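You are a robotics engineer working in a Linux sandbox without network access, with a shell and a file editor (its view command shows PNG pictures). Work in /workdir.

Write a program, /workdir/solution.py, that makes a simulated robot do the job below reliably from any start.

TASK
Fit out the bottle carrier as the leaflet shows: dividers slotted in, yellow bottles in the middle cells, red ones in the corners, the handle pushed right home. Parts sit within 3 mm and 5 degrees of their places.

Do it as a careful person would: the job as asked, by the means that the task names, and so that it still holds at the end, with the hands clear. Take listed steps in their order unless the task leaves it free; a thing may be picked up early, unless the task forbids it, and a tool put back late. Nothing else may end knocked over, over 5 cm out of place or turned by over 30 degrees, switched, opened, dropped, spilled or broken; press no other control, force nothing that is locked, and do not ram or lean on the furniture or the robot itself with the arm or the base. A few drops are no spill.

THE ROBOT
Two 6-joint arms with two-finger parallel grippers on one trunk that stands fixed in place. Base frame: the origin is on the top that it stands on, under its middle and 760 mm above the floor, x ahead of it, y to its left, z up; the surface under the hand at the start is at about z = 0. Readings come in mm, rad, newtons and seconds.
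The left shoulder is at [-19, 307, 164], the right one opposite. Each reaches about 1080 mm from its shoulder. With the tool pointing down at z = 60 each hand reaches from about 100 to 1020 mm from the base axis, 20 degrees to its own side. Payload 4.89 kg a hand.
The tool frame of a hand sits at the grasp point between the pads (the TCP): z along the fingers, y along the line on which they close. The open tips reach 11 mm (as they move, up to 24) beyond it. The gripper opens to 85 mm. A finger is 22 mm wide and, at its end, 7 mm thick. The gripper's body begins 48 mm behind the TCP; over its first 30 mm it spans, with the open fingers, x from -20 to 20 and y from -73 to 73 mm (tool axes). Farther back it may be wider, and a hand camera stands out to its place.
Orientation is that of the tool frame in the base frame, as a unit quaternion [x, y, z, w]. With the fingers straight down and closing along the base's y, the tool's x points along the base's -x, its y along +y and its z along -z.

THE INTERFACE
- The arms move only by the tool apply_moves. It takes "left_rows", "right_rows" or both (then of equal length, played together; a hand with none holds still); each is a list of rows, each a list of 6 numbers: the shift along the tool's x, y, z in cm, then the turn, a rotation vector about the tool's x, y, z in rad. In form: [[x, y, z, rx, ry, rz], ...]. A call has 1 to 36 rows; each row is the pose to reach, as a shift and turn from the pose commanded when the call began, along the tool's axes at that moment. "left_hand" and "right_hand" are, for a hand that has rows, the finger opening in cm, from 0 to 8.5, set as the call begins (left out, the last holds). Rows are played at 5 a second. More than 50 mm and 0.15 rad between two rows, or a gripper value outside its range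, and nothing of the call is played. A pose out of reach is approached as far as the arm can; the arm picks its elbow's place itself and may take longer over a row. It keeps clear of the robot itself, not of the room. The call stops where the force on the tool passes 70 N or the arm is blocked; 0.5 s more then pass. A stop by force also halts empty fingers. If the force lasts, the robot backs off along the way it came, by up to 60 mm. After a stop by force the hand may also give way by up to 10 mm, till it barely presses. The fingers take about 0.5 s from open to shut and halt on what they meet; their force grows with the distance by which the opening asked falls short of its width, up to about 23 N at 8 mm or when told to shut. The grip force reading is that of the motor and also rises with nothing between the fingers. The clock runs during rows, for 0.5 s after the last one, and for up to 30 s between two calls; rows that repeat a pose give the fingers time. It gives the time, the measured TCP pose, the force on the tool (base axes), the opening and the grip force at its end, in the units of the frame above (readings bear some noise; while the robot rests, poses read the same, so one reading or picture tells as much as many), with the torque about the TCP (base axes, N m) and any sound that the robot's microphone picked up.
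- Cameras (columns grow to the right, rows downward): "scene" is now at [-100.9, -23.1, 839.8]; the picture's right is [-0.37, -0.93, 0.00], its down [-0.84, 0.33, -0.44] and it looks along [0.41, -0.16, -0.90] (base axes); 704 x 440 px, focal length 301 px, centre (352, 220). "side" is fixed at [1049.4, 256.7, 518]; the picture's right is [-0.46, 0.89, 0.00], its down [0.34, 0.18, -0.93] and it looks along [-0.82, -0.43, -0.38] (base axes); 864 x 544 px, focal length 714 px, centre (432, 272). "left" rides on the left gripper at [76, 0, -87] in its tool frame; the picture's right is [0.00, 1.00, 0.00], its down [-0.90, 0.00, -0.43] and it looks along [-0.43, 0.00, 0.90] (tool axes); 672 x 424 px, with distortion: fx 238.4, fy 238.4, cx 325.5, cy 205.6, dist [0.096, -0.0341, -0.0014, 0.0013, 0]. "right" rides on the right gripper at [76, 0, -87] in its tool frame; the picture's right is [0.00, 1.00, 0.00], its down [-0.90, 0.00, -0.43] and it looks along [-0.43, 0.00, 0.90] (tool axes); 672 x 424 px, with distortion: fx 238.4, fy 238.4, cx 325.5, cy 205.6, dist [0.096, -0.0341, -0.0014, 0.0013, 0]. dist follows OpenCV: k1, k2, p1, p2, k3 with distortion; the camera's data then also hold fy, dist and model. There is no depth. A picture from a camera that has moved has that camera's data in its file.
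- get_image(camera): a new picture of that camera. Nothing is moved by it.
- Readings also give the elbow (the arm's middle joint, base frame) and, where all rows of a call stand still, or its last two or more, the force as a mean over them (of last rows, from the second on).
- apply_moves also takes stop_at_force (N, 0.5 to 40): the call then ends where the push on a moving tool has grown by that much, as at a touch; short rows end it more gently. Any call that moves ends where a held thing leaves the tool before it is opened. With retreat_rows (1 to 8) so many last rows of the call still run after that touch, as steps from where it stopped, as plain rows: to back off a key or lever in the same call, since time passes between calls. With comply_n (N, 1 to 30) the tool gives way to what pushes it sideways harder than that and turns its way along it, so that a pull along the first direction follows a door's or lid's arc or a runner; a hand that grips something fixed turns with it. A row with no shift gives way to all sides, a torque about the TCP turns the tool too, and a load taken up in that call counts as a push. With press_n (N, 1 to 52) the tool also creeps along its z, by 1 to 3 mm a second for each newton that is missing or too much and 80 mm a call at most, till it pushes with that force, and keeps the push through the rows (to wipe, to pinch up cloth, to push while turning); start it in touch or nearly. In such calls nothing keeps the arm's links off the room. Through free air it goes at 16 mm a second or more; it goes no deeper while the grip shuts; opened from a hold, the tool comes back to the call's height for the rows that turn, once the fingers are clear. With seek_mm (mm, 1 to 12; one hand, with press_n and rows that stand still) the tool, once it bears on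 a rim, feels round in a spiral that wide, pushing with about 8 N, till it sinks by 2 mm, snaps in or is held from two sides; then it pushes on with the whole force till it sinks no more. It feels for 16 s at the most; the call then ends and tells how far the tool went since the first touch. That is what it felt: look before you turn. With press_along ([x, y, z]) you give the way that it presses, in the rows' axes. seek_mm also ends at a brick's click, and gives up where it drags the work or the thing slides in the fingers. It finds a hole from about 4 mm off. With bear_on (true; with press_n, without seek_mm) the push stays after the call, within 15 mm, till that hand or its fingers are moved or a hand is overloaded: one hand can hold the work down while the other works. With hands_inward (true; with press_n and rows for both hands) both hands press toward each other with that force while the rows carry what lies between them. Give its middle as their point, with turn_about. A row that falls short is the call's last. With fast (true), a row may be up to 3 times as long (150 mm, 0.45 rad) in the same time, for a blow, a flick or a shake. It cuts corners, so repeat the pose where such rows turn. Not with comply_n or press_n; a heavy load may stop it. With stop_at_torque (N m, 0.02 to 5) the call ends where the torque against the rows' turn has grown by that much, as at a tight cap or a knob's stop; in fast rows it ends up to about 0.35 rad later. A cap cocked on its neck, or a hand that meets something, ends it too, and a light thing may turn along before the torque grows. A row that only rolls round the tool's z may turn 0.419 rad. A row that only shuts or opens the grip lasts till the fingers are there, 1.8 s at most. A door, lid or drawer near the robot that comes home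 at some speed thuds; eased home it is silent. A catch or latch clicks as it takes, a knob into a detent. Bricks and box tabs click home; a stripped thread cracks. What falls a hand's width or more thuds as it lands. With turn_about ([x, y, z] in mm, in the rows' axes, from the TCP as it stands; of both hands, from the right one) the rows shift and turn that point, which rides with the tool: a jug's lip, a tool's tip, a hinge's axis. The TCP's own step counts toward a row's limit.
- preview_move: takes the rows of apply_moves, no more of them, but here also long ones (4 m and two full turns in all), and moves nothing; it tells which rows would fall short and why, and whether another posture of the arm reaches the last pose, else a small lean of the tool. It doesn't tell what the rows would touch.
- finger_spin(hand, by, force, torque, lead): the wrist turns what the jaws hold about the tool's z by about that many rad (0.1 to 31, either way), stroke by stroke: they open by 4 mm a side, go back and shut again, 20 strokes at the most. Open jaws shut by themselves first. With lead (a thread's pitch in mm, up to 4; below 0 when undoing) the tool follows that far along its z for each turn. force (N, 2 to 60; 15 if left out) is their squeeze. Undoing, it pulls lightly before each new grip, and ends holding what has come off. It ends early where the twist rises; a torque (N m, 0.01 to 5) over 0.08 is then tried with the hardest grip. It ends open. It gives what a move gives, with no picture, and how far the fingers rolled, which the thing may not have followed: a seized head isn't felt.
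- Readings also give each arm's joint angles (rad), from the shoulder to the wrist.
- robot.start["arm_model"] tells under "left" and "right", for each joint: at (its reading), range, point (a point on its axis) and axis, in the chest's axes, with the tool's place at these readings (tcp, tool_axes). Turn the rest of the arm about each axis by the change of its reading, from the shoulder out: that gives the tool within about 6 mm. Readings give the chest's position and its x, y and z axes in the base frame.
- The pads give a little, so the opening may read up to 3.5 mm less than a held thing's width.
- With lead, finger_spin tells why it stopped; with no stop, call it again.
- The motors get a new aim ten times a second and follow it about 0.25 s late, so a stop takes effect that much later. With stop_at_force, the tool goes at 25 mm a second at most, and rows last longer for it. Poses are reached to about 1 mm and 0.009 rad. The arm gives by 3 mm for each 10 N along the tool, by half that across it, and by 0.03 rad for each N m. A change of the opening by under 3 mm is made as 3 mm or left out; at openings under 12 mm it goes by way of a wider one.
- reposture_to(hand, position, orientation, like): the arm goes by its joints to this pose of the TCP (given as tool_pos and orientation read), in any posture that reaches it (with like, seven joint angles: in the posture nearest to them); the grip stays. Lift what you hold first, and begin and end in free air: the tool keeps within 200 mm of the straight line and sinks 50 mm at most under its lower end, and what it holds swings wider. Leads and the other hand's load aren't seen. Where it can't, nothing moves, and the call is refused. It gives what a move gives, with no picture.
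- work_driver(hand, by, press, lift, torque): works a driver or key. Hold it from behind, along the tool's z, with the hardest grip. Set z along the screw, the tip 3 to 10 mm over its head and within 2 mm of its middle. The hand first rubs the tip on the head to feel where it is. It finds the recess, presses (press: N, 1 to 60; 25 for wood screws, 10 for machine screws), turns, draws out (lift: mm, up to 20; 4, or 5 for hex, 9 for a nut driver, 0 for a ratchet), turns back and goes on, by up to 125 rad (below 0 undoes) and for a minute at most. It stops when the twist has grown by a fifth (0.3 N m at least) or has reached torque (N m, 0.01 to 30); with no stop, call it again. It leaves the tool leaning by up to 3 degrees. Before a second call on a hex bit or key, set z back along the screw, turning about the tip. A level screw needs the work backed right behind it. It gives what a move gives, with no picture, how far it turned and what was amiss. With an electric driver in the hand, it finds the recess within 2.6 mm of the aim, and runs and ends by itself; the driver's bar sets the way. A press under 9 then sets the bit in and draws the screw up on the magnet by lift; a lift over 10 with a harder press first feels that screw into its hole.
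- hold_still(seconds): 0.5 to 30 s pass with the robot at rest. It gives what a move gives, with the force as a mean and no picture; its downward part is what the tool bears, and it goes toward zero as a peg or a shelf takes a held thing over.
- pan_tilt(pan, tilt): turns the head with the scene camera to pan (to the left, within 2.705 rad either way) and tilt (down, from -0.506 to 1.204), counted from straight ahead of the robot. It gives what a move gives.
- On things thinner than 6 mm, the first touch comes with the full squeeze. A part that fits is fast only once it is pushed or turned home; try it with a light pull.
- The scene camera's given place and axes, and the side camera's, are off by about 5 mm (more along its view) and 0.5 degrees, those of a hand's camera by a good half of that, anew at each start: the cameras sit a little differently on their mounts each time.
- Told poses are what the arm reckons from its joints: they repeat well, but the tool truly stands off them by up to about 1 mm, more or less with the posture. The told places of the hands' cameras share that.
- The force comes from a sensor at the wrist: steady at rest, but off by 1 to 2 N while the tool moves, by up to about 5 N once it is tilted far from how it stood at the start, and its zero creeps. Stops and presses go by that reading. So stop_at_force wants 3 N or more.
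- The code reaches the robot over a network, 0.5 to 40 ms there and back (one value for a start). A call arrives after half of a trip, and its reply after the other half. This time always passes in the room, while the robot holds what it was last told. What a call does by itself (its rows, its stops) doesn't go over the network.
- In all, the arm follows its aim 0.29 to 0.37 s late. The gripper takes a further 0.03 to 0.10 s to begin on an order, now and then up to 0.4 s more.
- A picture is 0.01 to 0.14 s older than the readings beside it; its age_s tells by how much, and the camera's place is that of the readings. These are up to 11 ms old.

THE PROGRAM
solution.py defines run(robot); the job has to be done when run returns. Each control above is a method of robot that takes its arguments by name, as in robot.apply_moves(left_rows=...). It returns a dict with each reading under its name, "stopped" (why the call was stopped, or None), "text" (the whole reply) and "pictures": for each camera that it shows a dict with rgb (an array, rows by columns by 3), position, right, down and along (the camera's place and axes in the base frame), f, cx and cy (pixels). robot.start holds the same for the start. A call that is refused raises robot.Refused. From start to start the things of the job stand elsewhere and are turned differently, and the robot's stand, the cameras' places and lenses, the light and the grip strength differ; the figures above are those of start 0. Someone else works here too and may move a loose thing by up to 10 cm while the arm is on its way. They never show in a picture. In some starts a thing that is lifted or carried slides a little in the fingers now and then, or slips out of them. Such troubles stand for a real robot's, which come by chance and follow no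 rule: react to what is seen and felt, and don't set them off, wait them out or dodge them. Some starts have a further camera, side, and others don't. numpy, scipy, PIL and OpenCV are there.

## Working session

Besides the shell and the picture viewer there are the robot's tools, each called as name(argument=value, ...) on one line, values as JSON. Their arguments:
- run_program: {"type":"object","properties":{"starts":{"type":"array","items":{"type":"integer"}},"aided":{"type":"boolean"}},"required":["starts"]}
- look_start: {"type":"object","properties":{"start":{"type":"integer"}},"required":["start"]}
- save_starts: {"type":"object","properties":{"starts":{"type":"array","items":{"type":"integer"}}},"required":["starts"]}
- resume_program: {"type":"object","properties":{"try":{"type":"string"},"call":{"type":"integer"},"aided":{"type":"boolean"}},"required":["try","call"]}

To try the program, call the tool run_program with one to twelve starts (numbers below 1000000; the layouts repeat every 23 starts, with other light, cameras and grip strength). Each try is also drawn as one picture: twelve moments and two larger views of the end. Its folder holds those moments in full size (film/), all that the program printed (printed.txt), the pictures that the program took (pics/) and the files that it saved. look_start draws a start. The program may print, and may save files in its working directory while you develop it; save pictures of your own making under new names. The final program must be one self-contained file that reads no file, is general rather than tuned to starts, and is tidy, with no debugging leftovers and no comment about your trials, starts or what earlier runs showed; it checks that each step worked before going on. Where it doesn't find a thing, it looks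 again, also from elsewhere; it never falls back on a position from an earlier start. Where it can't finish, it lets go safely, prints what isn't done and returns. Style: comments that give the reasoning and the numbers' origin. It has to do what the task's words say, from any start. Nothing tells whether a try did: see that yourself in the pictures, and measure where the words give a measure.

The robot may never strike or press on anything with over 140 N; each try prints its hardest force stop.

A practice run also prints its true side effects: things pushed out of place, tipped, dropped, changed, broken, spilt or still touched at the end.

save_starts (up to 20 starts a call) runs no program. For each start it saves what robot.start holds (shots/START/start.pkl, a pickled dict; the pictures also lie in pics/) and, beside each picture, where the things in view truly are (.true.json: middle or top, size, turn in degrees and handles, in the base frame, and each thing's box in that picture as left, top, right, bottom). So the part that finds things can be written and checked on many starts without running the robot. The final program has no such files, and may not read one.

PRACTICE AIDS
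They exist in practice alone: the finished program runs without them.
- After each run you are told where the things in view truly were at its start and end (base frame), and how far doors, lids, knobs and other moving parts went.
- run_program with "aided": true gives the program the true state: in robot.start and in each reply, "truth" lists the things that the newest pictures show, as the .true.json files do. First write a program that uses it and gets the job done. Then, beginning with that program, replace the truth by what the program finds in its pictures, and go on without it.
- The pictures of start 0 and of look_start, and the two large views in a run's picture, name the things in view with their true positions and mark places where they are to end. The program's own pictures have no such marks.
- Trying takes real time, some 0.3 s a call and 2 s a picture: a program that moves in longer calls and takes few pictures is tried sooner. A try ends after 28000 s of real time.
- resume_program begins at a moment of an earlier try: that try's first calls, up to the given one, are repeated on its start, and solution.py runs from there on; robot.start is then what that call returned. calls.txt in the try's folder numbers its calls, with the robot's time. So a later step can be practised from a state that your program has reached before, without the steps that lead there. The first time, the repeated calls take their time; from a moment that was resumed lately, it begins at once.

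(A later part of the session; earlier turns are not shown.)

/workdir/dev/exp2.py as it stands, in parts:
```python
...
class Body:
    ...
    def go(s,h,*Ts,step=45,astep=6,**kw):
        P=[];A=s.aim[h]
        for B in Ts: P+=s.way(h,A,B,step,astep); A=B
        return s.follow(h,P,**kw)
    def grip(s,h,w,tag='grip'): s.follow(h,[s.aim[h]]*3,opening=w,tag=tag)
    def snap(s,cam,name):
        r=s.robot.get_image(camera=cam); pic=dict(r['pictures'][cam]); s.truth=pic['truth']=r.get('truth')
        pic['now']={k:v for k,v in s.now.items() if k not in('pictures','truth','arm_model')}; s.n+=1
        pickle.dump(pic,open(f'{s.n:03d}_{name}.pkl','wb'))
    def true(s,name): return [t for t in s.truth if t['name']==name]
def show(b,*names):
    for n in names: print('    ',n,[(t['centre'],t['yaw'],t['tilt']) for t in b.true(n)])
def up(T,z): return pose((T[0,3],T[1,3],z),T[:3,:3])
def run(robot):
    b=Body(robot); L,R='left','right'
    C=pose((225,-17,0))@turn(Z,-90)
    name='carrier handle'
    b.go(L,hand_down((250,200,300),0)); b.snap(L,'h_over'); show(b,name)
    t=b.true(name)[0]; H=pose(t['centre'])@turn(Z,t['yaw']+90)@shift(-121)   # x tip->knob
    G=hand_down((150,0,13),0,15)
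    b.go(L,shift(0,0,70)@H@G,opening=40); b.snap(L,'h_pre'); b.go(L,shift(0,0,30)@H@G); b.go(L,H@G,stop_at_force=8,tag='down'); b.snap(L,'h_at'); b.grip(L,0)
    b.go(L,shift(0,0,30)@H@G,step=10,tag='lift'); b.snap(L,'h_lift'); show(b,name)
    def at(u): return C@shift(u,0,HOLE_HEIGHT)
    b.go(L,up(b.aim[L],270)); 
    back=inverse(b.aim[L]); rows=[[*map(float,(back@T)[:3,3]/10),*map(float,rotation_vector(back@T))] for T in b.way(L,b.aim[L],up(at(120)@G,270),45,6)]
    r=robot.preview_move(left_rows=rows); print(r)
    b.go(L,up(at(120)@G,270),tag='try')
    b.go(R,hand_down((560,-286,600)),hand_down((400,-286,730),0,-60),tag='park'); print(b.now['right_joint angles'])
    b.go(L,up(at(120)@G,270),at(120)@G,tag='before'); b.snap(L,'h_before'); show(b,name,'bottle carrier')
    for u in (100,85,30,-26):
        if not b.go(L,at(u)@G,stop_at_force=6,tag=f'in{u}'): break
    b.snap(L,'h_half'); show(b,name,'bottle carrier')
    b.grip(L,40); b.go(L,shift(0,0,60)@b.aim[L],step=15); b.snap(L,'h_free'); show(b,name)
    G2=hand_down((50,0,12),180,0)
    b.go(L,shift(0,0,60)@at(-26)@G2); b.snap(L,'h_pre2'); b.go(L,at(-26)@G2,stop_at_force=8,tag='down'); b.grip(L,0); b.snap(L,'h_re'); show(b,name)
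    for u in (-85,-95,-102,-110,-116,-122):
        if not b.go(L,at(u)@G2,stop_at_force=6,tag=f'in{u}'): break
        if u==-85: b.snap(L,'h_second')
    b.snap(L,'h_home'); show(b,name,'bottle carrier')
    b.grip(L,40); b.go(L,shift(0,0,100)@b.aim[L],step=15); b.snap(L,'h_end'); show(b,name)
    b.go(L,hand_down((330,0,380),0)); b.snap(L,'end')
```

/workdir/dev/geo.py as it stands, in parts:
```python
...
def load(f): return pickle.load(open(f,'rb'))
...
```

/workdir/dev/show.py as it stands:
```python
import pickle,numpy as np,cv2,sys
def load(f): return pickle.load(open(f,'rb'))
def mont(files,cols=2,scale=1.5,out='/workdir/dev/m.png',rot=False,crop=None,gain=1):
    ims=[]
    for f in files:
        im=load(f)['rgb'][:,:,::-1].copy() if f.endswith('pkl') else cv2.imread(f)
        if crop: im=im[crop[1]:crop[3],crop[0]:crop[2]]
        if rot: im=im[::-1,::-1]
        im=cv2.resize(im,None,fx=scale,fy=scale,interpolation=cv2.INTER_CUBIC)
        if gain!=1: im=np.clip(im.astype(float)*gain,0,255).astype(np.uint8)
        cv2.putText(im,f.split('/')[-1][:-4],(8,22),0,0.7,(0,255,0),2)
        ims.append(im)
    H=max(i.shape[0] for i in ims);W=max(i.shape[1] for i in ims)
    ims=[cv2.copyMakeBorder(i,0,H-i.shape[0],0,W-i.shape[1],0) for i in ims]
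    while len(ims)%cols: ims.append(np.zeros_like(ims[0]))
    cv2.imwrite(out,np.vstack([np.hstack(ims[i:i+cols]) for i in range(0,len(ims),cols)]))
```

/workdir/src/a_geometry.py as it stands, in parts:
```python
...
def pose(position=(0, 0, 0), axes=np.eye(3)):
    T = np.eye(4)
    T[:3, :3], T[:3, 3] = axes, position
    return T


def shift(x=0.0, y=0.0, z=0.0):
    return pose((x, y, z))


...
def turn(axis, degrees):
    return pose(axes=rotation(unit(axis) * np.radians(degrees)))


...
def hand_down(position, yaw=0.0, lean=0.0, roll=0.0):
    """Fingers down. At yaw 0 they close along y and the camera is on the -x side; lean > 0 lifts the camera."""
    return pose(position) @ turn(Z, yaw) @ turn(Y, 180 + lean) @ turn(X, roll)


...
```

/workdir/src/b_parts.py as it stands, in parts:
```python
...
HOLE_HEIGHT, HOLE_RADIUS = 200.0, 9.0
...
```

View /workdir/start0/pics/000_scene.png

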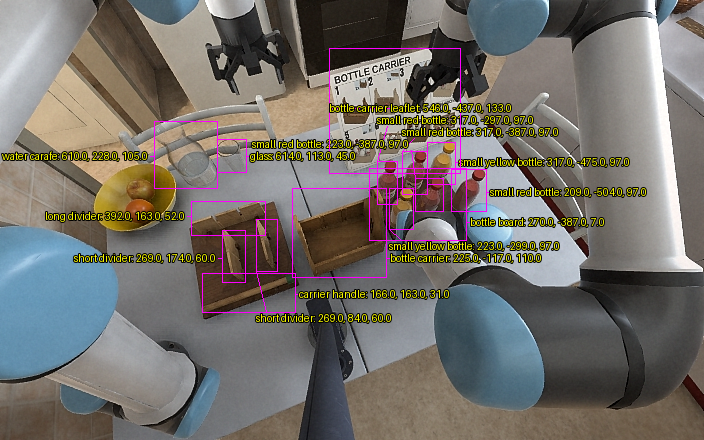

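View /workdir/start0/pics/000_side.png

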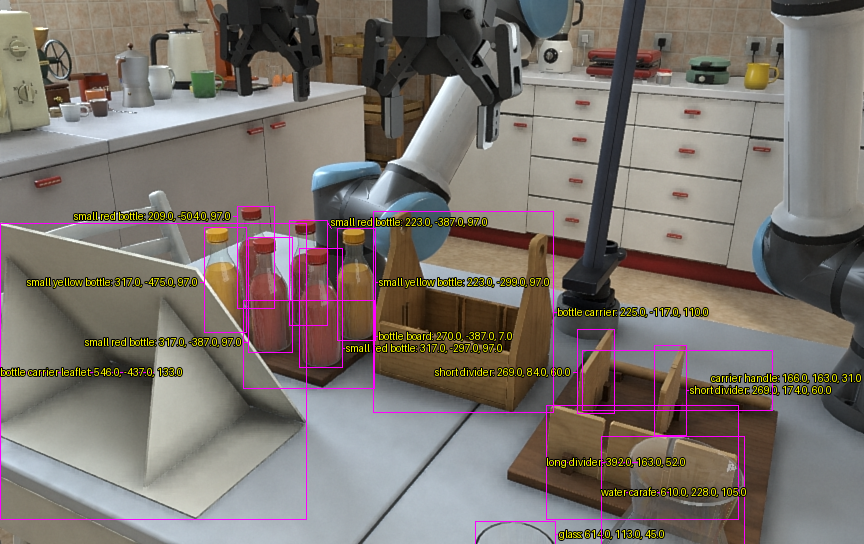

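```bash
cd /workdir; python -c "
import sys; sys.path.insert(0,'dev')
from show import *
import glob
f=sorted(glob.glob('runs/006_start12/*.pkl'))
mont([f[i] for i in (0,2,3,4,7,8,9,11,14,17,18,20)],3,0.95)
"; cat runs/009_start12/printed.txt | cut -c1-400 | head -50
```

```text
['stopped', 'text', 't', 'left_tool_pos', 'left_orientation', 'left_force', 'left_torque', 'left_width', 'left_grip_force', 'left_joint angles', 'left_elbow', 'right_tool_pos', 'right_orientation', 'right_force', 'right_torque', 'right_width', 'right_grip_force', 'right_joint angles', 'right_elbow', "left joints allow a turn about the tool's z of", 'chest position', 'chest axes', 'head pan, tilt',
     carrier handle [([163.0, 254.0, 31.0], 178.0, 90)]
down       t424.1 p[161.9, 225.8, 44.1] e[-0.1, 0.8, 0.1] r[-0.3, -0.1, 0.0] F[0.0, -0.2, -0.5] M[0.06, -0.01, 0.03] w39.9 g0.0  
grip       t425.7 p[161.9, 225.8, 44.1] e[-0.1, 0.8, 0.1] r[-0.3, -0.1, 0.0] F[0.2, -0.5, -0.3] M[0.12, 0.01, 0.02] w15.5 g41.5  
lift       t427.8 p[161.9, 225.5, 74.1] e[-0.1, 0.5, 0.1] r[-0.3, -0.1, 0.0] F[-0.2, 0.4, -1.2] M[-0.01, -0.02, -0.01] w15.5 g41.9  
     carrier handle [([163.0, 254.0, 61.0], 178.0, 90)]
{'stopped': None, 'text': 'left hand would fall short: row 15, 16, 17, 18, 19 (row 15: the arm would meet the other arm; short by 21.0 mm and 0.0 rad; no clear posture reaches the last pose from here; it does with the tool turned by [-0.262, 0.0, 0.0] rad about the base axes)', 'left hand would fall short': 'row 15, 16, 17, 18, 19 (row 15: the arm would meet the other arm; short by 21.0 mm and 0.0
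SHORT ['t: 433.9', 'left hand out of reach, approached as far as the arm can: row 15 (row 15: the arm would meet the other arm; short by 21.0 mm and 0.0 rad)', "left joints allow a turn about the tool's z of: [2.618, -3.316]"] [-0.002, 0.052, 0.0, 1.253, 1.304, 1.567, -0.002] [1.162, 0.501, 0.0, 1.091, 1.353, 1.677, -0.405]
SHORT ['t: 434.7', 'right hand out of reach, approached as far as the arm can: row 1 (row 1: the arm would meet the other arm; short by 8.0 mm and 0.0 rad)', "right joints allow a turn about the tool's z of: [2.967, -2.967]"] [-0.002, 0.052, 0.0, 1.253, 1.304, 1.567, -0.002] [1.162, 0.501, 0.0, 1.091, 1.353, 1.677, -0.405]
[-0.002, 0.052, 0.0, 1.253, 1.304, 1.567, -0.002]
SHORT ['t: 435.6', 'left hand out of reach, approached as far as the arm can: row 1 (row 1: the arm would meet the other arm; short by 13.0 mm and 0.0 rad)', "left joints allow a turn about the tool's z of: [2.618, -3.316]"] [-0.002, 0.052, 0.0, 1.253, 1.304, 1.567, -0.002] [1.162, 0.501, 0.0, 1.091, 1.353, 1.677, -0.405]
     carrier handle [([215.0, -178.0, 258.0], 178.0, 90)]
     bottle carrier [([225.0, -17.0, 110.0], -90.0, 0)]
in100      t439.8 p[224.9, -266.8, 213.5] e[-0.1, 0.2, 0.5] r[0.3, 0.0, -0.0] F[0.1, 0.7, 2.2] M[0.26, 0.04, 0.05] w15.5 g41.5  
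in85       t441.2 p[225.7, -252.5, 213.7] e[0.7, -0.5, 0.7] r[0.2, 0.1, 0.0] F[0.2, -1.0, 1.2] M[0.25, 0.07, 0.05] w15.5 g41.6  
in30       t444.3 p[225.2, -198.0, 213.9] e[0.2, -1.0, 0.9] r[0.2, 0.1, 0.0] F[-0.2, -3.3, 3.0] M[0.35, -0.02, 0.01] w15.5 g41.6  
in-26      t446.7 p[224.6, -161.6, 215.1] e[-0.4, -20.6, 2.1] r[-0.0, 0.0, -0.0] F[0.6, 0.4, -0.3] M[-0.04, 0.11, 0.04] w15.5 g41.6 stopped in row 3 (left hand): the force on the tool changed by as much as was asked; the commanded pose now lies on the row's line, as far along as the tool got 
     carrier handle [([225.0, -140.0, 220.0], 108.0, 128)]
     bottle carrier [([225.0, -17.0, 110.0], -90.0, 0)]
grip       t448.4 p[224.7, -161.8, 216.3] e[0.1, -0.2, 1.2] r[-0.2, 0.0, 0.0] F[0.4, 0.2, 0.1] M[-0.02, 0.07, 0.04] w39.9 g0.0  
     carrier handle [([226.0, -166.0, 130.0], 102.0, 159)]
down       t464.9 p[225.6, -41.8, 213.3] e[0.6, -0.8, 1.3] r[0.2, 0.1, -0.2] F[0.4, -0.3, 0.2] M[0.05, 0.07, 0.01] w39.9 g0.0  
grip       t466.6 p[225.5, -41.8, 213.2] e[0.5, -0.8, 1.2] r[0.2, 0.1, -0.2] F[0.7, -0.6, 0.2] M[0.08, 0.11, 0.0] w0.0 g32.8  
     carrier handle [([226.0, -166.0, 130.0], 102.0, 159)]
in-85      t469.8 p[225.8, 17.6, 212.5] e[0.8, -0.4, 0.5] r[0.2, 0.1, -0.2] F[0.5, -0.8, -0.1] M[0.12, 0.06, 0.0] w0.0 g33.1  
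in-95      t471.1 p[225.6, 27.5, 213.3] e[0.6, -0.5, 1.3] r[0.2, 0.1, -0.2] F[0.3, -0.4, 0.0] M[0.06, 0.04, 0.0] w0.0 g33.5  
in-102     t472.3 p[225.4, 34.5, 213.1] e[0.4, -0.5, 1.1] r[0.2, 0.0, -0.2] F[0.5, -0.9, 0.4] M[0.12, 0.06, 0.01] w0.0 g32.2  
in-110     t473.5 p[225.2, 42.6, 212.9] e[0.2, -0.4, 0.9] r[0.3, 0.0, -0.2] F[-0.2, -0.5, 0.8] M[0.06, -0.04, 0.0] w0.0 g32.9  
in-116     t474.8 p[225.1, 48.8, 212.8] e[0.1, -0.2, 0.8] r[0.3, 0.0, -0.2] F[-0.1, -0.9, 0.4] M[0.13, -0.02, 0.0] w0.0 g32.9  
in-122     t476.0 p[226.0, 54.6, 212.8] e[1.0, -0.4, 0.8] r[0.2, 0.0, -0.2] F[-0.5, -0.1, 0.3] M[0.02, -0.08, -0.01] w0.0 g33.0  
     carrier handle [([226.0, -166.0, 130.0], 102.0, 159)]
     bottle carrier [([225.0, -17.0, 110.0], -90.0, 0)]
grip       t477.9 p[226.0, 54.6, 212.8] e[1.0, -0.4, 0.8] r[0.3, 0.0, -0.2] F[-0.5, -0.3, 0.2] M[0.04, -0.08, -0.01] w39.9 g0.2  
     carrier handle [([226.0, -166.0, 130.0], 102.0, 159)]
```

View /workdir/dev/m.png

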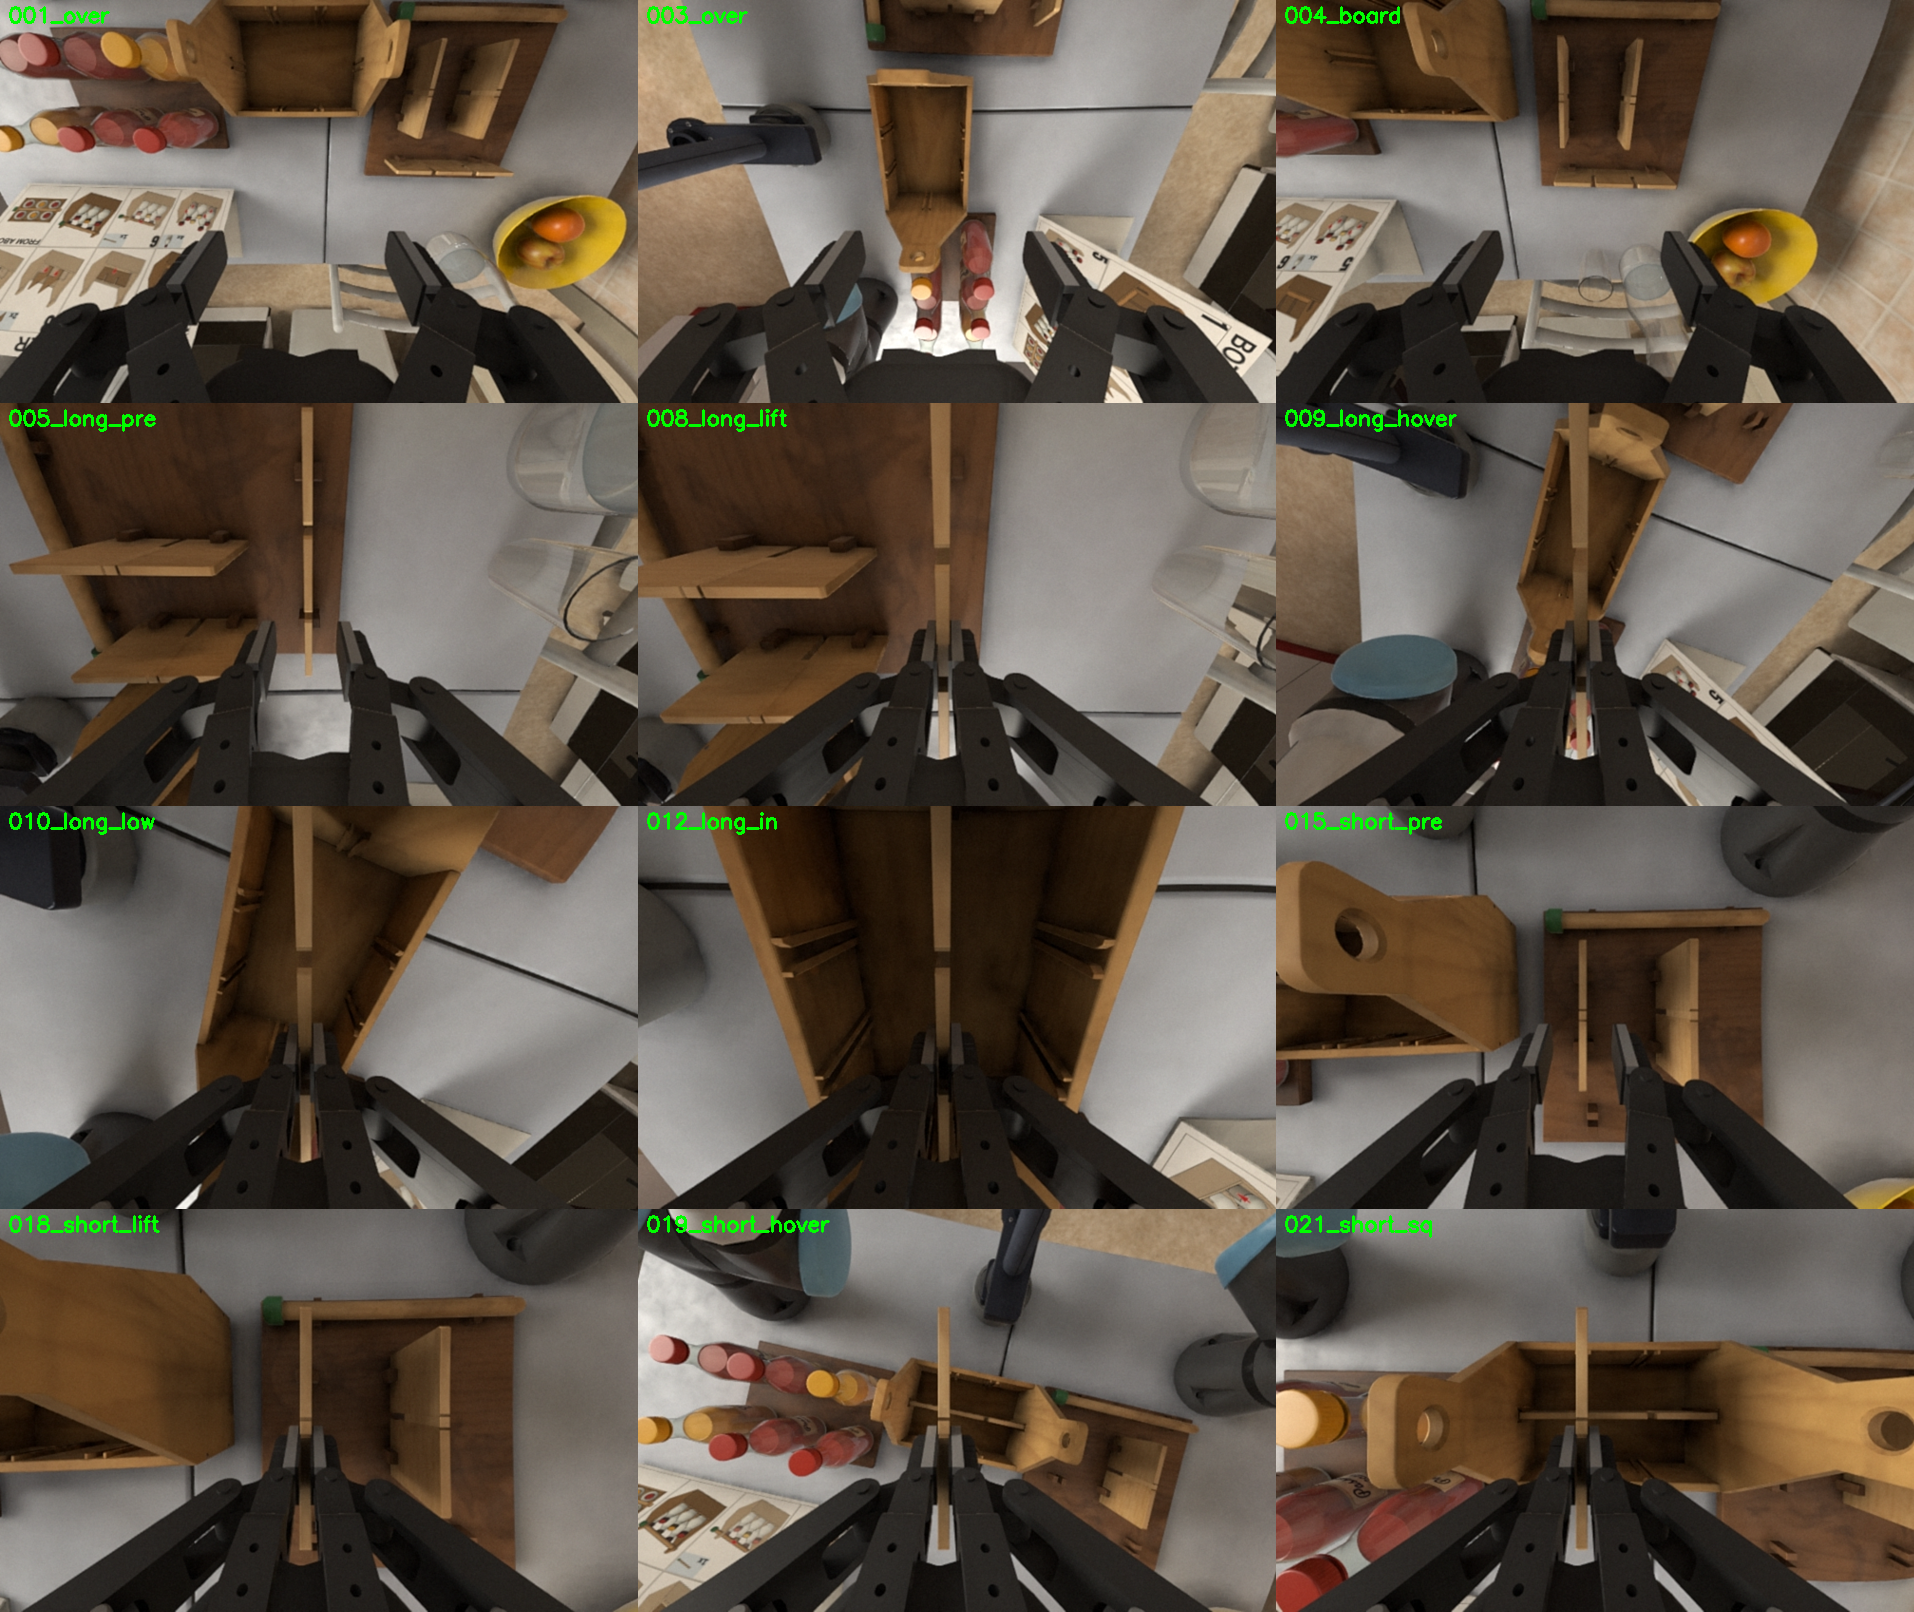

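```bash
cd /workdir; python - <<'E'
s=open('dev/exp2.py').read()
a=s.index("def run(robot):")
s=s[:a]+'''def run(robot):
    b=Body(robot); L,R='left','right'
    C=pose((225,-17,0))@turn(Z,-90)
    name='carrier handle'
    b.go(R,hand_down((560,-286,600)),hand_down((400,-286,730),0,-60),tag='park'); print(b.now['right_joint angles'])
    b.go(L,hand_down((250,200,300),0)); b.snap(L,'h_over'); show(b,name)
    t=b.true(name)[0]; H=pose(t['centre'])@turn(Z,t['yaw']+90)@shift(-121)   # x tip->knob
    G=hand_down((150,0,13),0,15)
    b.go(L,shift(0,0,70)@H@G,opening=40); b.snap(L,'h_pre'); b.go(L,shift(0,0,30)@H@G); b.go(L,H@G,stop_at_force=8,tag='down'); b.snap(L,'h_at'); b.grip(L,0)
    b.go(L,shift(0,0,30)@H@G,step=10,tag='lift'); b.snap(L,'h_lift'); show(b,name)
    def at(u): return C@shift(u,0,HOLE_HEIGHT)
    b.go(L,up(b.aim[L],270)); 
    if not b.go(L,up(at(120)@G,270),at(120)@G,tag='before'): return
    b.snap(L,'h_before'); show(b,name,'bottle carrier'); b.snap(R,'h_beforeR'); b.snap('scene','h_beforeS')
    for u in (100,85,30,-26):
        if not b.go(L,at(u)@G,stop_at_force=6,tag=f'in{u}'): break
    b.snap(L,'h_half'); show(b,name,'bottle carrier')
    b.grip(L,40); b.go(L,shift(0,0,60)@b.aim[L],step=15); b.snap(L,'h_free'); show(b,name)
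    G2=hand_down((50,0,12),180,0)
    b.go(L,shift(0,0,60)@at(-26)@G2); b.snap(L,'h_pre2'); b.go(L,at(-26)@G2,stop_at_force=8,tag='down'); b.grip(L,0); b.snap(L,'h_re'); show(b,name)
    for u in (-85,-95,-102,-110,-114,-118,-122,-126):
        if not b.go(L,at(u)@G2,stop_at_force=6,tag=f'in{u}'): break
        if u==-85: b.snap(L,'h_second')
        if u<-108: b.snap(L,'h_u'); show(b,name,'bottle carrier')
    b.snap(L,'h_home'); show(b,name,'bottle carrier')
    b.grip(L,40); b.go(L,shift(0,0,100)@b.aim[L],step=15); b.snap(L,'h_end'); show(b,name)
    b.go(L,hand_down((330,0,380),0)); b.snap(L,'end')
'''
open('dev/exp2.py','w').write(s)
E
cat src/a_geometry.py src/b_parts.py src/c_arm.py dev/exp2.py > solution.py
```

```text
(no output)
```

resume_program(try="006_start12", call=229, aided=true)

```text
start 12: the program ran to its end; ended at 487 s after 40 calls; force stops 0; side effects: none; picture: runs/010_start12/film.png
truly, at the start (base frame, mm): long divider middle [390.0, 248.0, 52.0], turned -92.0 degrees; short divider middle [267.0, 262.0, 60.0], turned -2.0 degrees; short divider middle [265.0, 172.0, 60.0], turned -2.0 degrees; carrier handle middle [163.0, 254.0, 31.0], turned 178.0 degrees; small red bottle middle [317.0, -287.0, 97.0], turned -107.0 degrees; small yellow bottle middle [317.0, -375.0, 97.0], turned -90.0 degrees; small red bottle middle [317.0, -199.0, 97.0], turned -73.0 degrees; small red bottle middle [223.0, -375.0, 97.0], turned -107.0 degrees; small yellow bottle middle [223.0, -199.0, 97.0], turned -90.0 degrees; small red bottle middle [223.0, -287.0, 97.0], turned -73.0 degrees; bottle carrier leaflet middle [546.0, -378.0, 133.0], turned -92.0 degrees; glass middle [606.0, 222.0, 45.0], turned 173.0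 degrees; water carafe middle [610.0, 328.0, 105.0], turned 180.0 degrees; bottle board middle [270.0, -287.0, 7.0], turned -90.0 degrees; divider board middle [285.0, 251.0, 19.0], turned -92.0 degrees; bottle carrier middle [225.0, -17.0, 110.0], turned -90.0 degrees
truly, at the end (base frame, mm): long divider middle [225.0, -16.0, 46.0], turned -90.0 degrees; short divider middle [226.0, 16.0, 54.0], turned 0.0 degrees; short divider middle [226.0, -49.0, 54.0], turned 0.0 degrees; carrier handle middle [225.0, -42.0, 187.0], turned -140.0 degrees; small red bottle middle [192.0, -83.0, 91.0], turned 13.0 degrees; small yellow bottle middle [192.0, -17.0, 91.0], turned 30.0 degrees; small red bottle middle [258.0, -82.0, 91.0], turned -28.0 degrees; small red bottle middle [192.0, 50.0, 91.0], turned 133.0 degrees; small yellow bottle middle [258.0, -15.0, 91.0], turned -90.0 degrees; small red bottle middle [258.0, 50.0, 91.0], turned -103.0 degrees; bottle carrier middle [225.0, -17.0, 110.0], turned -90.0 degrees
, 0.1] F[0.2, -0.2, 0.1] M[0.04, 0.04, 0.03] w15.5 g41.8  
lift       t433.4 p[161.5, 225.8, 74.2] e[-0.5, 0.8, 0.2] r[-0.3, 0.2, 0.1] F[0.3, -0.4, -1.0] M[0.09, 0.04, 0.02] w15.5 g41.6  
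     carrier handle [([162.0, 254.0, 62.0], 178.0, 90)]
before     t441.1 p[223.9, -286.8, 214.6] e[-1.1, 0.2, 1.6] r[-0.1, 0.1, 0.0] F[0.1, 0.2, -0.1] M[-0.02, 0.03, 0.03] w15.5 g41.8  
     carrier handle [([224.0, -258.0, 202.0], 179.0, 90)]
     bottle carrier [([225.0, -17.0, 110.0], -90.0, 0)]
in100      t442.8 p[224.2, -266.5, 214.1] e[-0.8, 0.5, 1.1] r[-0.6, -0.0, -0.3] F[0.3, -0.7, -3.2] M[-0.39, 0.03, 0.01] w15.5 g42.4  
in85       t444.2 p[224.0, -251.6, 213.6] e[-1.0, 0.4, 0.6] r[-0.3, -0.0, -0.3] F[0.3, -0.8, -0.9] M[-0.01, -0.01, -0.04] w15.5 g41.3  
in30       t447.3 p[224.0, -197.0, 213.3] e[-1.0, 0.0, 0.3] r[-0.3, -0.0, -0.3] F[0.9, -1.0, -1.1] M[0.08, -0.05, -0.08] w15.5 g42.1  
in-26      t450.4 p[224.6, -140.8, 213.5] e[-0.4, 0.2, 0.5] r[-0.4, -0.2, -0.1] F[2.4, -2.3, -3.9] M[-0.05, 0.02, 0.0] w15.5 g41.4  
     carrier handle [([225.0, -112.0, 201.0], -180.0, 90)]
     bottle carrier [([225.0, -17.0, 110.0], -90.0, 0)]
grip       t452.4 p[224.7, -140.7, 213.3] e[-0.3, 0.3, 0.3] r[-0.2, -0.2, -0.1] F[0.4, -0.6, -0.2] M[0.11, 0.06, 0.03] w39.9 g0.1  
     carrier handle [([225.0, -113.0, 201.0], 142.0, 99)]
down       t468.6 p[224.4, -41.0, 212.5] e[-0.6, 0.0, 0.5] r[-0.1, 0.1, -0.1] F[0.2, -0.5, 0.8] M[0.06, 0.04, 0.01] w39.9 g0.1  
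grip       t470.3 p[224.5, -41.1, 212.6] e[-0.5, -0.1, 0.6] r[-0.2, 0.1, -0.1] F[0.4, -0.5, 0.6] M[0.06, -0.01, 0.04] w15.2 g41.8  
     carrier handle [([225.0, -113.0, 201.0], 144.0, 99)]
in-85      t473.5 p[224.6, 18.3, 212.9] e[-0.4, 0.3, 0.9] r[-0.7, 0.1, -0.0] F[0.6, -1.9, 2.1] M[-0.22, 0.0, 0.05] w15.2 g41.7  
in-95      t474.7 p[224.5, 28.6, 212.9] e[-0.5, 0.6, 0.9] r[-0.6, 0.1, -0.0] F[0.5, -1.2, 1.4] M[-0.16, 0.02, 0.04] w15.2 g41.7  
in-102     t475.9 p[224.5, 31.3, 212.9] e[-0.5, -3.7, 0.9] r[-0.5, -0.0, -0.0] F[0.2, -0.3, -0.1] M[0.07, 0.02, -0.01] w15.2 g41.4 stopped in row 3 (left hand): the force on the tool changed by as much as was asked; the commanded pose now lies on the row's line, as far along as the tool got 
     carrier handle [([225.0, -42.0, 206.0], 159.0, 95)]
     bottle carrier [([225.0, -17.0, 110.0], -90.0, 0)]
grip       t477.5 p[224.5, 31.3, 212.9] e[0.0, 0.0, 0.0] r[0.0, 0.0, 0.0] F[0.2, -0.1, 0.0] M[0.01, 0.03, -0.01] w39.9 g0.0  
     carrier handle [([225.0, -42.0, 187.0], -140.0, 80)]
```

```bash
cd /workdir; python -c "
import sys; sys.path.insert(0,'dev')
from show import *
import glob
f=sorted(glob.glob('runs/010_start12/*.pkl'))
print(f)
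mont(f[1:],3,0.95)
"
```

```text
['runs/010_start12/001_h_over.pkl', 'runs/010_start12/002_h_pre.pkl', 'runs/010_start12/003_h_at.pkl', 'runs/010_start12/004_h_lift.pkl', 'runs/010_start12/005_h_before.pkl', 'runs/010_start12/006_h_beforeR.pkl', 'runs/010_start12/007_h_beforeS.pkl', 'runs/010_start12/008_h_half.pkl', 'runs/010_start12/009_h_free.pkl', 'runs/010_start12/010_h_pre2.pkl', 'runs/010_start12/011_h_re.pkl', 'runs/010_start12/012_h_second.pkl', 'runs/010_start12/013_h_home.pkl', 'runs/010_start12/014_h_end.pkl', 'runs/010_start12/015_end.pkl']
```

View /workdir/dev/m.png

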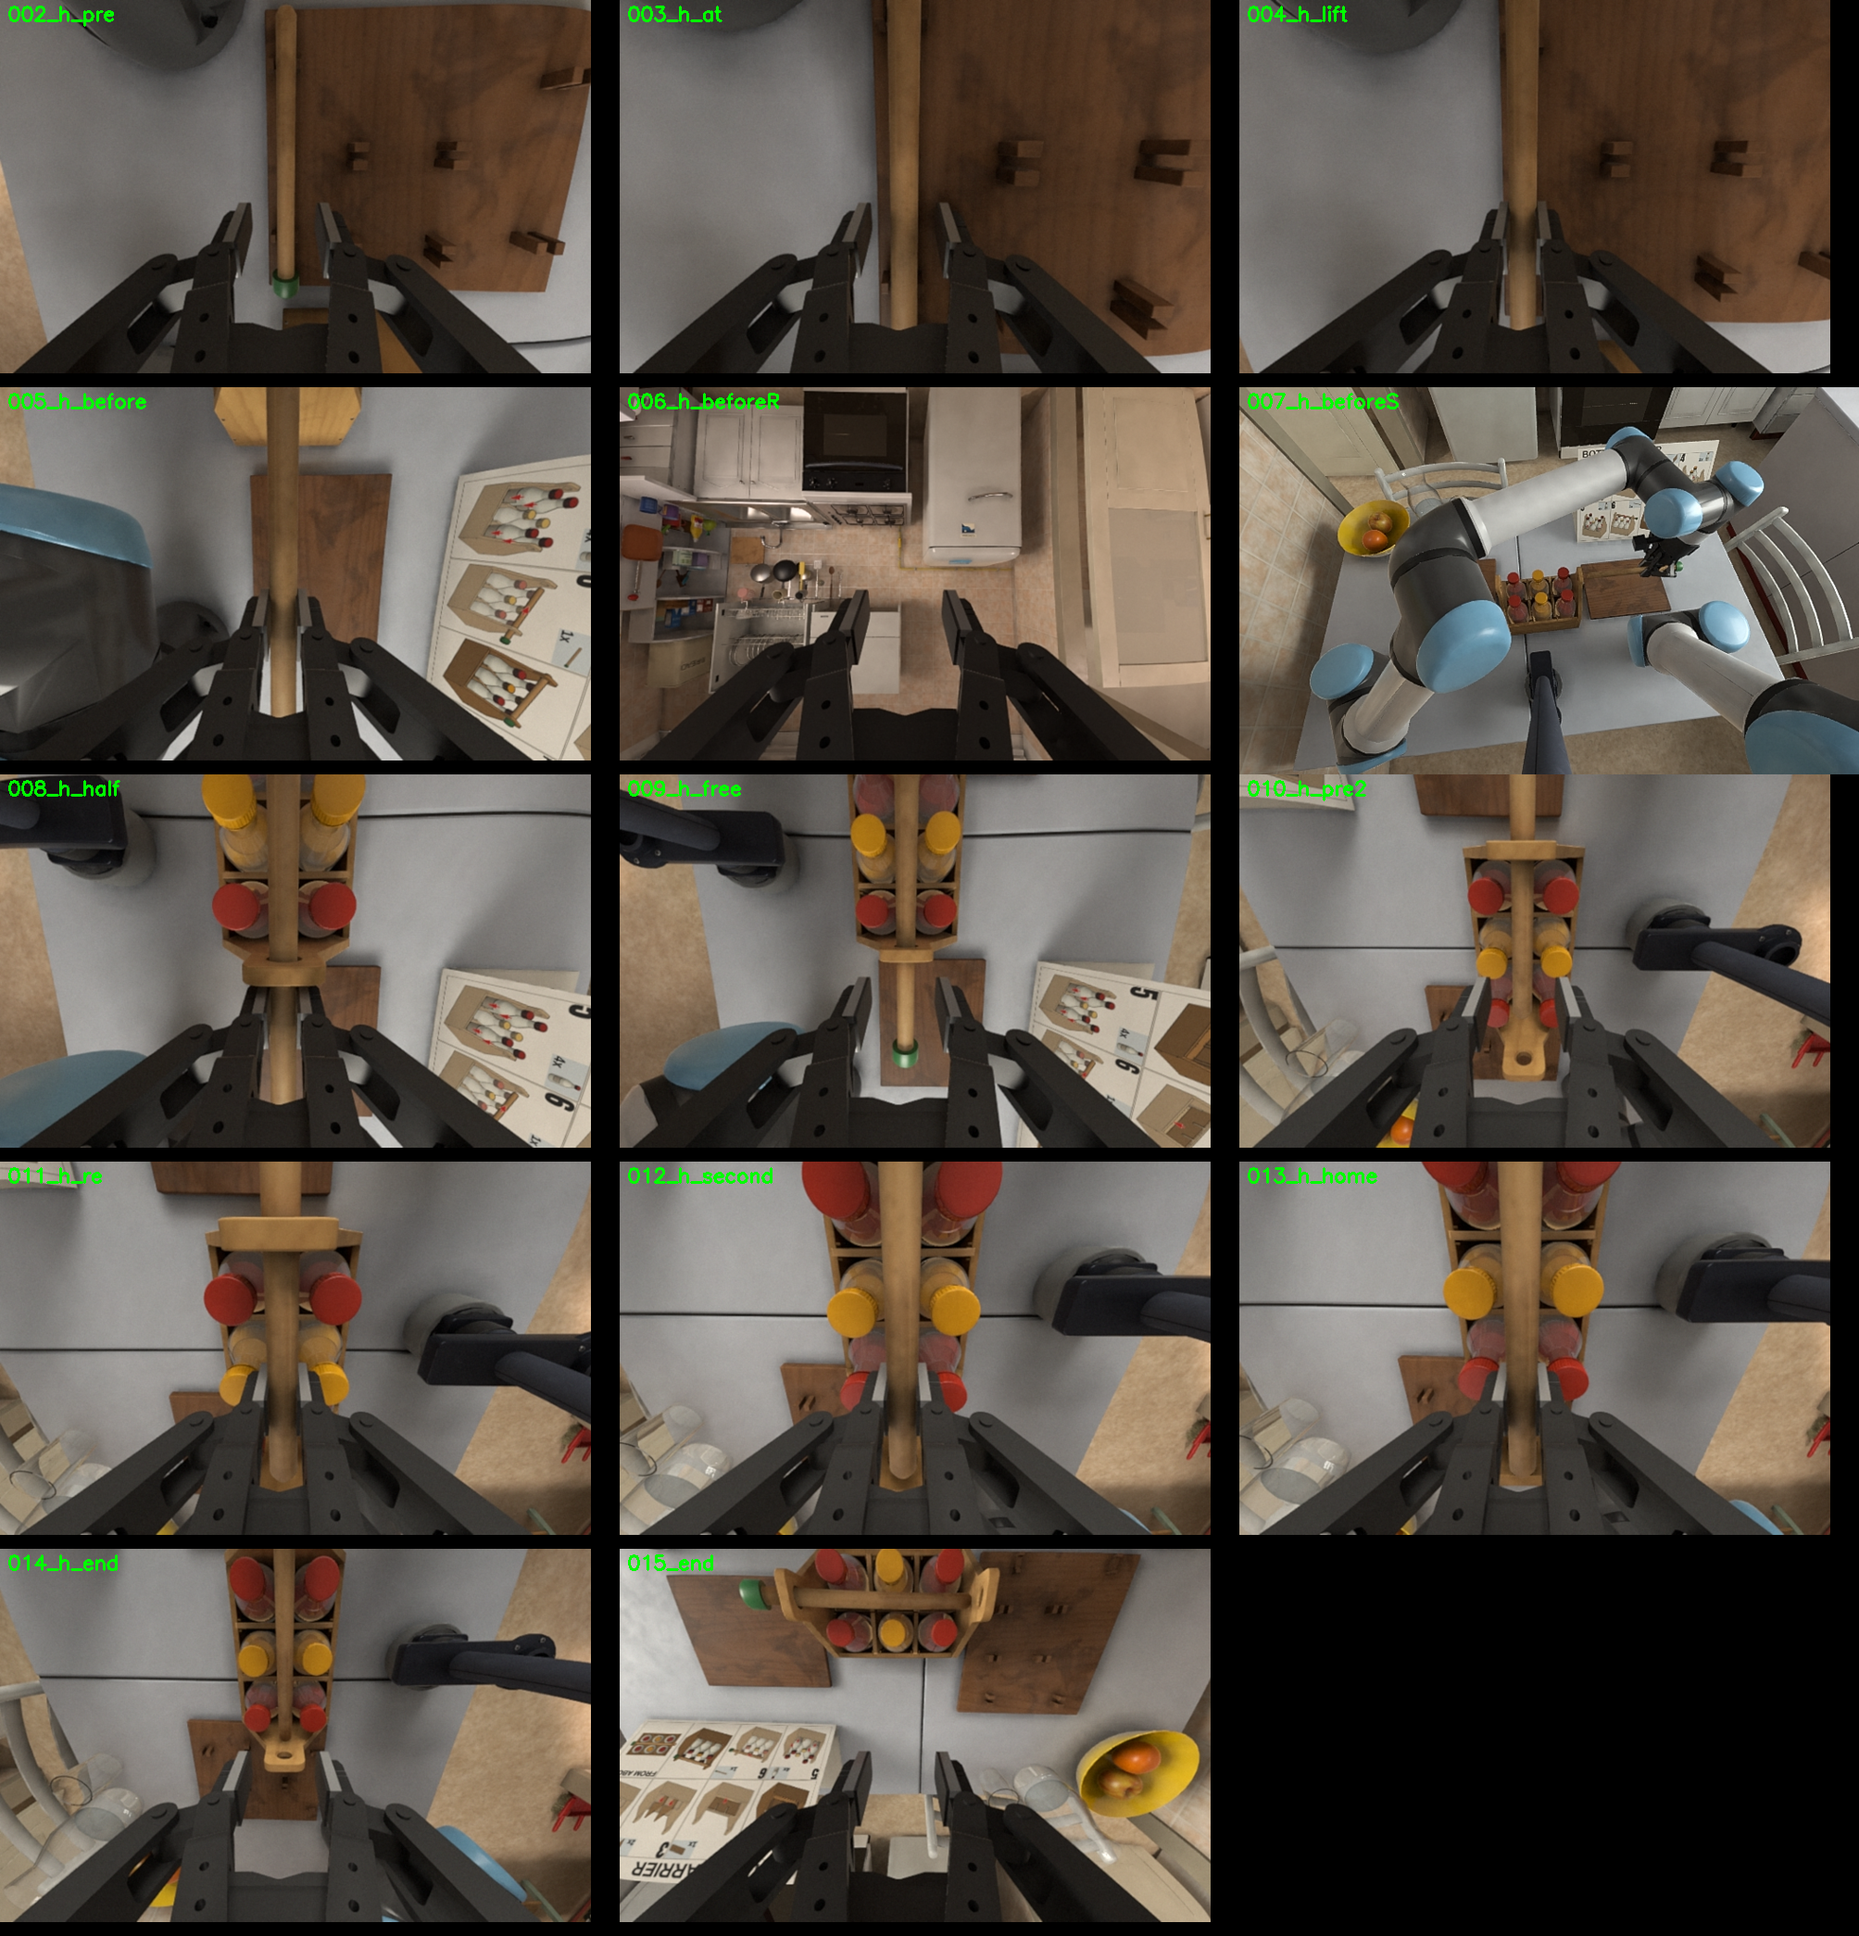

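```bash
cd /workdir
python - <<'E'
import pickle,sys
sys.path.insert(0,'dev')
d=pickle.load(open('runs/010_start12/009_h_free.pkl','rb'))
print({k:v for k,v in d.items() if k not in('rgb','truth','now')})
print(d['truth'][:3])
print(d['now']['text'])
for s in range(0,40):
    d=pickle.load(open(f'shots/{s}/start.pkl','rb'))
    print(s,d['left_tool_pos'],d['left_joint angles'],d['right_tool_pos'],d['right_joint angles'],d['head pan, tilt']) if s<23 else None
E
grep -h "sound" -r runs/*/printed.txt | head; cat runs/010_start12/calls.txt | tail -12 | cut -c1-250
```

```text
{'position': array([223.5, -88.1, 377.8]), 'right': array([ 1.    , -0.0027,  0.0015]), 'down': array([-0.003 , -0.9823,  0.1873]), 'along': array([ 0.001 , -0.1874, -0.9823]), 'f': 238.4, 'cx': 325.5, 'cy': 205.6, 'fy': 238.4, 'dist': array([ 0.096 , -0.0341, -0.0014,  0.0013,  0.    ]), 'model': 'radial', 'age_s': 0.042}
[{'name': 'long divider', 'centre': [226.0, -17.0, 46.0], 'size': [191.0, 6.0, 75.0], 'yaw': -90.0, 'tilt': 0, 'foot_top_z': [8.0, 83.0]}, {'name': 'short divider', 'centre': [226.0, 16.0, 54.0], 'size': [125.0, 6.0, 92.0], 'yaw': 0.0, 'tilt': 0, 'foot_top_z': [8.0, 100.0]}, {'name': 'short divider', 'centre': [226.0, -50.0, 54.0], 'size': [125.0, 6.0, 92.0], 'yaw': 0.0, 'tilt': 0, 'foot_top_z': [8.0, 100.0]}]
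t: 454.7
left_tool_pos: [223.3, -140.1, 273.8]
left_orientation: [0.702, 0.701, 0.092, -0.09]
left_force: [0.1, -0.2, -0.7]
left_torque: [0.08, 0.03, 0.01]
left_width: 39.9
left_grip_force: 0.0
left_joint angles: [1.105, 0.339, 0.0, 1.319, 1.428, 1.688, -0.456]
left_elbow: [116.9, 291.0, 564.9]
right_tool_pos: [399.7, -285.0, 730.2]
right_orientation: [0.0, 0.866, -0.004, 0.501]
right_force: [4.6, 4.0, -1.4]
right_torque: [-0.23, 0.16, -0.41]
right_width: 45.9
right_grip_force: 0.0
right_joint angles: [0.019, -0.562, 0.0, 1.471, 1.958, 1.595, 0.005]
right_elbow: [-166.9, -418.0, 524.1]
left joints allow a turn about the tool's z of: [2.618, -3.491]
chest position: [0.0, 0.1, 164.0]
chest axes: [[1.0, 0.0, 0.0], [0.0, 1.0, 0.0], [0.0, 0.0, 1.0]]
head pan, tilt: [-0.122, 1.11]
0 [473.2, -35.1, 393.5] [0.614, 0.271, 0.0, 1.141, 1.41, 1.571, 0.614] [299.3, -368.7, 386.3] [-0.368, -0.674, 0.0, 1.902, 1.232, 1.571, -0.372] [-0.374, 1.119]
1 [556.4, 72.1, 307.3] [0.389, 0.237, 0.0, 1.403, 1.641, 1.571, 0.387] [547.2, -397.0, 295.1] [-0.23, -0.047, 0.0, 1.749, 1.703, 1.569, -0.23] [-0.119, 1.126]
2 [384.7, -54.0, 295.8] [0.735, 0.164, 0.0, 1.524, 1.688, 1.571, 0.735] [299.9, -368.4, 311.7] [-0.367, -0.721, 0.0, 2.11, 1.391, 1.571, -0.365] [-0.393, 1.084]
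3 [474.4, -16.5, 287.4] [0.586, 0.232, 0.0, 1.461, 1.693, 1.571, 0.586] [382.8, -410.7, 394.1] [-0.4, -0.457, 0.0, 1.794, 1.337, 1.571, -0.398] [-0.342, 1.115]
4 [560.4, -33.1, 328.2] [0.536, 0.41, 0.0, 1.117, 1.529, 1.571, 0.536] [251.4, -295.5, 395.7] [-0.051, -0.709, 0.0, 1.883, 1.175, 1.571, -0.051] [-0.33, 1.045]
5 [467.6, -82.6, 365.1] [0.681, 0.344, 0.0, 1.117, 1.463, 1.571, 0.681] [264.3, -284.6, 293.5] [0.007, -0.728, 0.0, 2.159, 1.431, 1.571, 0.007] [-0.253, 1.119]
6 [386.1, -42.6, 325.0] [0.717, 0.136, 0.0, 1.48, 1.618, 1.569, 0.717] [220.8, -319.6, 351.1] [-0.225, -0.871, 0.0, 2.033, 1.162, 1.571, -0.225] [-0.22, 1.114]
7 [386.7, -39.8, 333.0] [0.714, 0.131, 0.0, 1.464, 1.597, 1.571, 0.714] [238.3, -632.9, 485.7] [2.772, -1.148, 0.0, 1.262, 0.115, 1.571, 2.78] [-0.337, 1.114]
8 [466.5, 87.3, 354.3] [0.428, 0.037, 0.0, 1.515, 1.552, 1.571, 0.428] [556.6, -297.4, 302.4] [-0.023, 0.009, 0.0, 1.676, 1.688, 1.571, -0.023] [-0.232, 1.045]
9 [533.6, 172.8, 374.3] [0.227, 0.061, 0.0, 1.438, 1.499, 1.571, 0.227] [542.1, -302.3, 319.6] [-0.033, -0.031, 0.0, 1.672, 1.641, 1.571, -0.031] [-0.051, 1.091]
10 [560.3, 17.3, 328.4] [0.466, 0.326, 0.0, 1.236, 1.56, 1.571, 0.466] [421.6, -435.9, 326.8] [-0.422, -0.375, 0.0, 1.923, 1.55, 1.571, -0.422] [-0.3, 1.121]
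11 [544.8, 134.5, 324.7] [0.291, 0.129, 0.0, 1.491, 1.62, 1.571, 0.291] [608.5, -398.7, 288.3] [-0.208, 0.105, 0.0, 1.611, 1.716, 1.571, -0.208] [-0.017, 1.121]
12 [551.8, 99.3, 306.6] [0.347, 0.19, 0.0, 1.466, 1.658, 1.571, 0.346] [546.7, -329.3, 311.5] [-0.089, -0.031, 0.0, 1.691, 1.66, 1.571, -0.087] [-0.122, 1.11]
13 [474.7, 9.9, 385.2] [0.548, 0.185, 0.0, 1.271, 1.456, 1.569, 0.548] [227.0, -314.5, 358.3] [-0.182, -0.84, 0.0, 2.011, 1.173, 1.571, -0.183] [-0.208, 1.105]
14 [554.3, 84.7, 387.1] [0.37, 0.222, 0.0, 1.22, 1.442, 1.571, 0.37] [481.7, -366.7, 321.0] [-0.194, -0.209, 0.0, 1.824, 1.614, 1.573, -0.194] [-0.035, 1.124]
15 [559.5, 43.1, 336.5] [0.431, 0.284, 0.0, 1.269, 1.553, 1.571, 0.431] [371.4, -295.7, 265.9] [-0.031, -0.443, 0.0, 2.115, 1.67, 1.571, -0.031] [-0.262, 1.131]
16 [468.4, 76.6, 391.7] [0.445, 0.063, 0.0, 1.391, 1.454, 1.571, 0.443] [395.3, -398.0, 369.3] [-0.342, -0.433, 0.0, 1.845, 1.412, 1.573, -0.344] [-0.185, 1.138]
17 [473.4, -32.5, 286.7] [0.609, 0.257, 0.0, 1.431, 1.691, 1.571, 0.609] [219.9, -319.6, 395.3] [-0.227, -0.824, 0.0, 1.904, 1.077, 1.573, -0.225] [-0.188, 1.129]
18 [545.8, 128.6, 354.7] [0.3, 0.138, 0.0, 1.403, 1.541, 1.571, 0.3] [605.2, -347.6, 378.0] [-0.115, 0.099, 0.0, 1.388, 1.489, 1.567, -0.115] [-0.19, 1.134]
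19 [546.3, 127.8, 332.6] [0.302, 0.14, 0.0, 1.457, 1.597, 1.569, 0.3] [515.8, -326.3, 369.8] [-0.089, -0.106, 0.0, 1.613, 1.504, 1.571, -0.089] [-0.183, 1.126]
20 [467.6, -81.5, 375.8] [0.679, 0.346, 0.0, 1.087, 1.433, 1.571, 0.679] [268.4, -280.6, 306.0] [0.026, -0.705, 0.0, 2.121, 1.415, 1.571, 0.026] [-0.379, 1.134]
21 [385.1, -48.3, 321.5] [0.726, 0.147, 0.0, 1.478, 1.627, 1.571, 0.726] [320.7, -349.9, 354.5] [-0.257, -0.621, 0.0, 1.969, 1.346, 1.571, -0.257] [-0.3, 1.124]
22 [385.3, -46.5, 346.3] [0.723, 0.143, 0.0, 1.417, 1.56, 1.569, 0.724] [375.7, -415.8, 367.0] [-0.424, -0.489, 0.0, 1.881, 1.391, 1.571, -0.426] [-0.398, 1.141]
258 470.3 s apply_moves
259 470.3 s get_image
260 473.5 s apply_moves
261 473.5 s get_image
262 474.7 s apply_moves
263 475.9 s apply_moves
264 475.9 s get_image
265 477.5 s apply_moves
266 480.5 s apply_moves
267 480.6 s get_image
268 486.6 s apply_moves
269 486.6 s get_image
```

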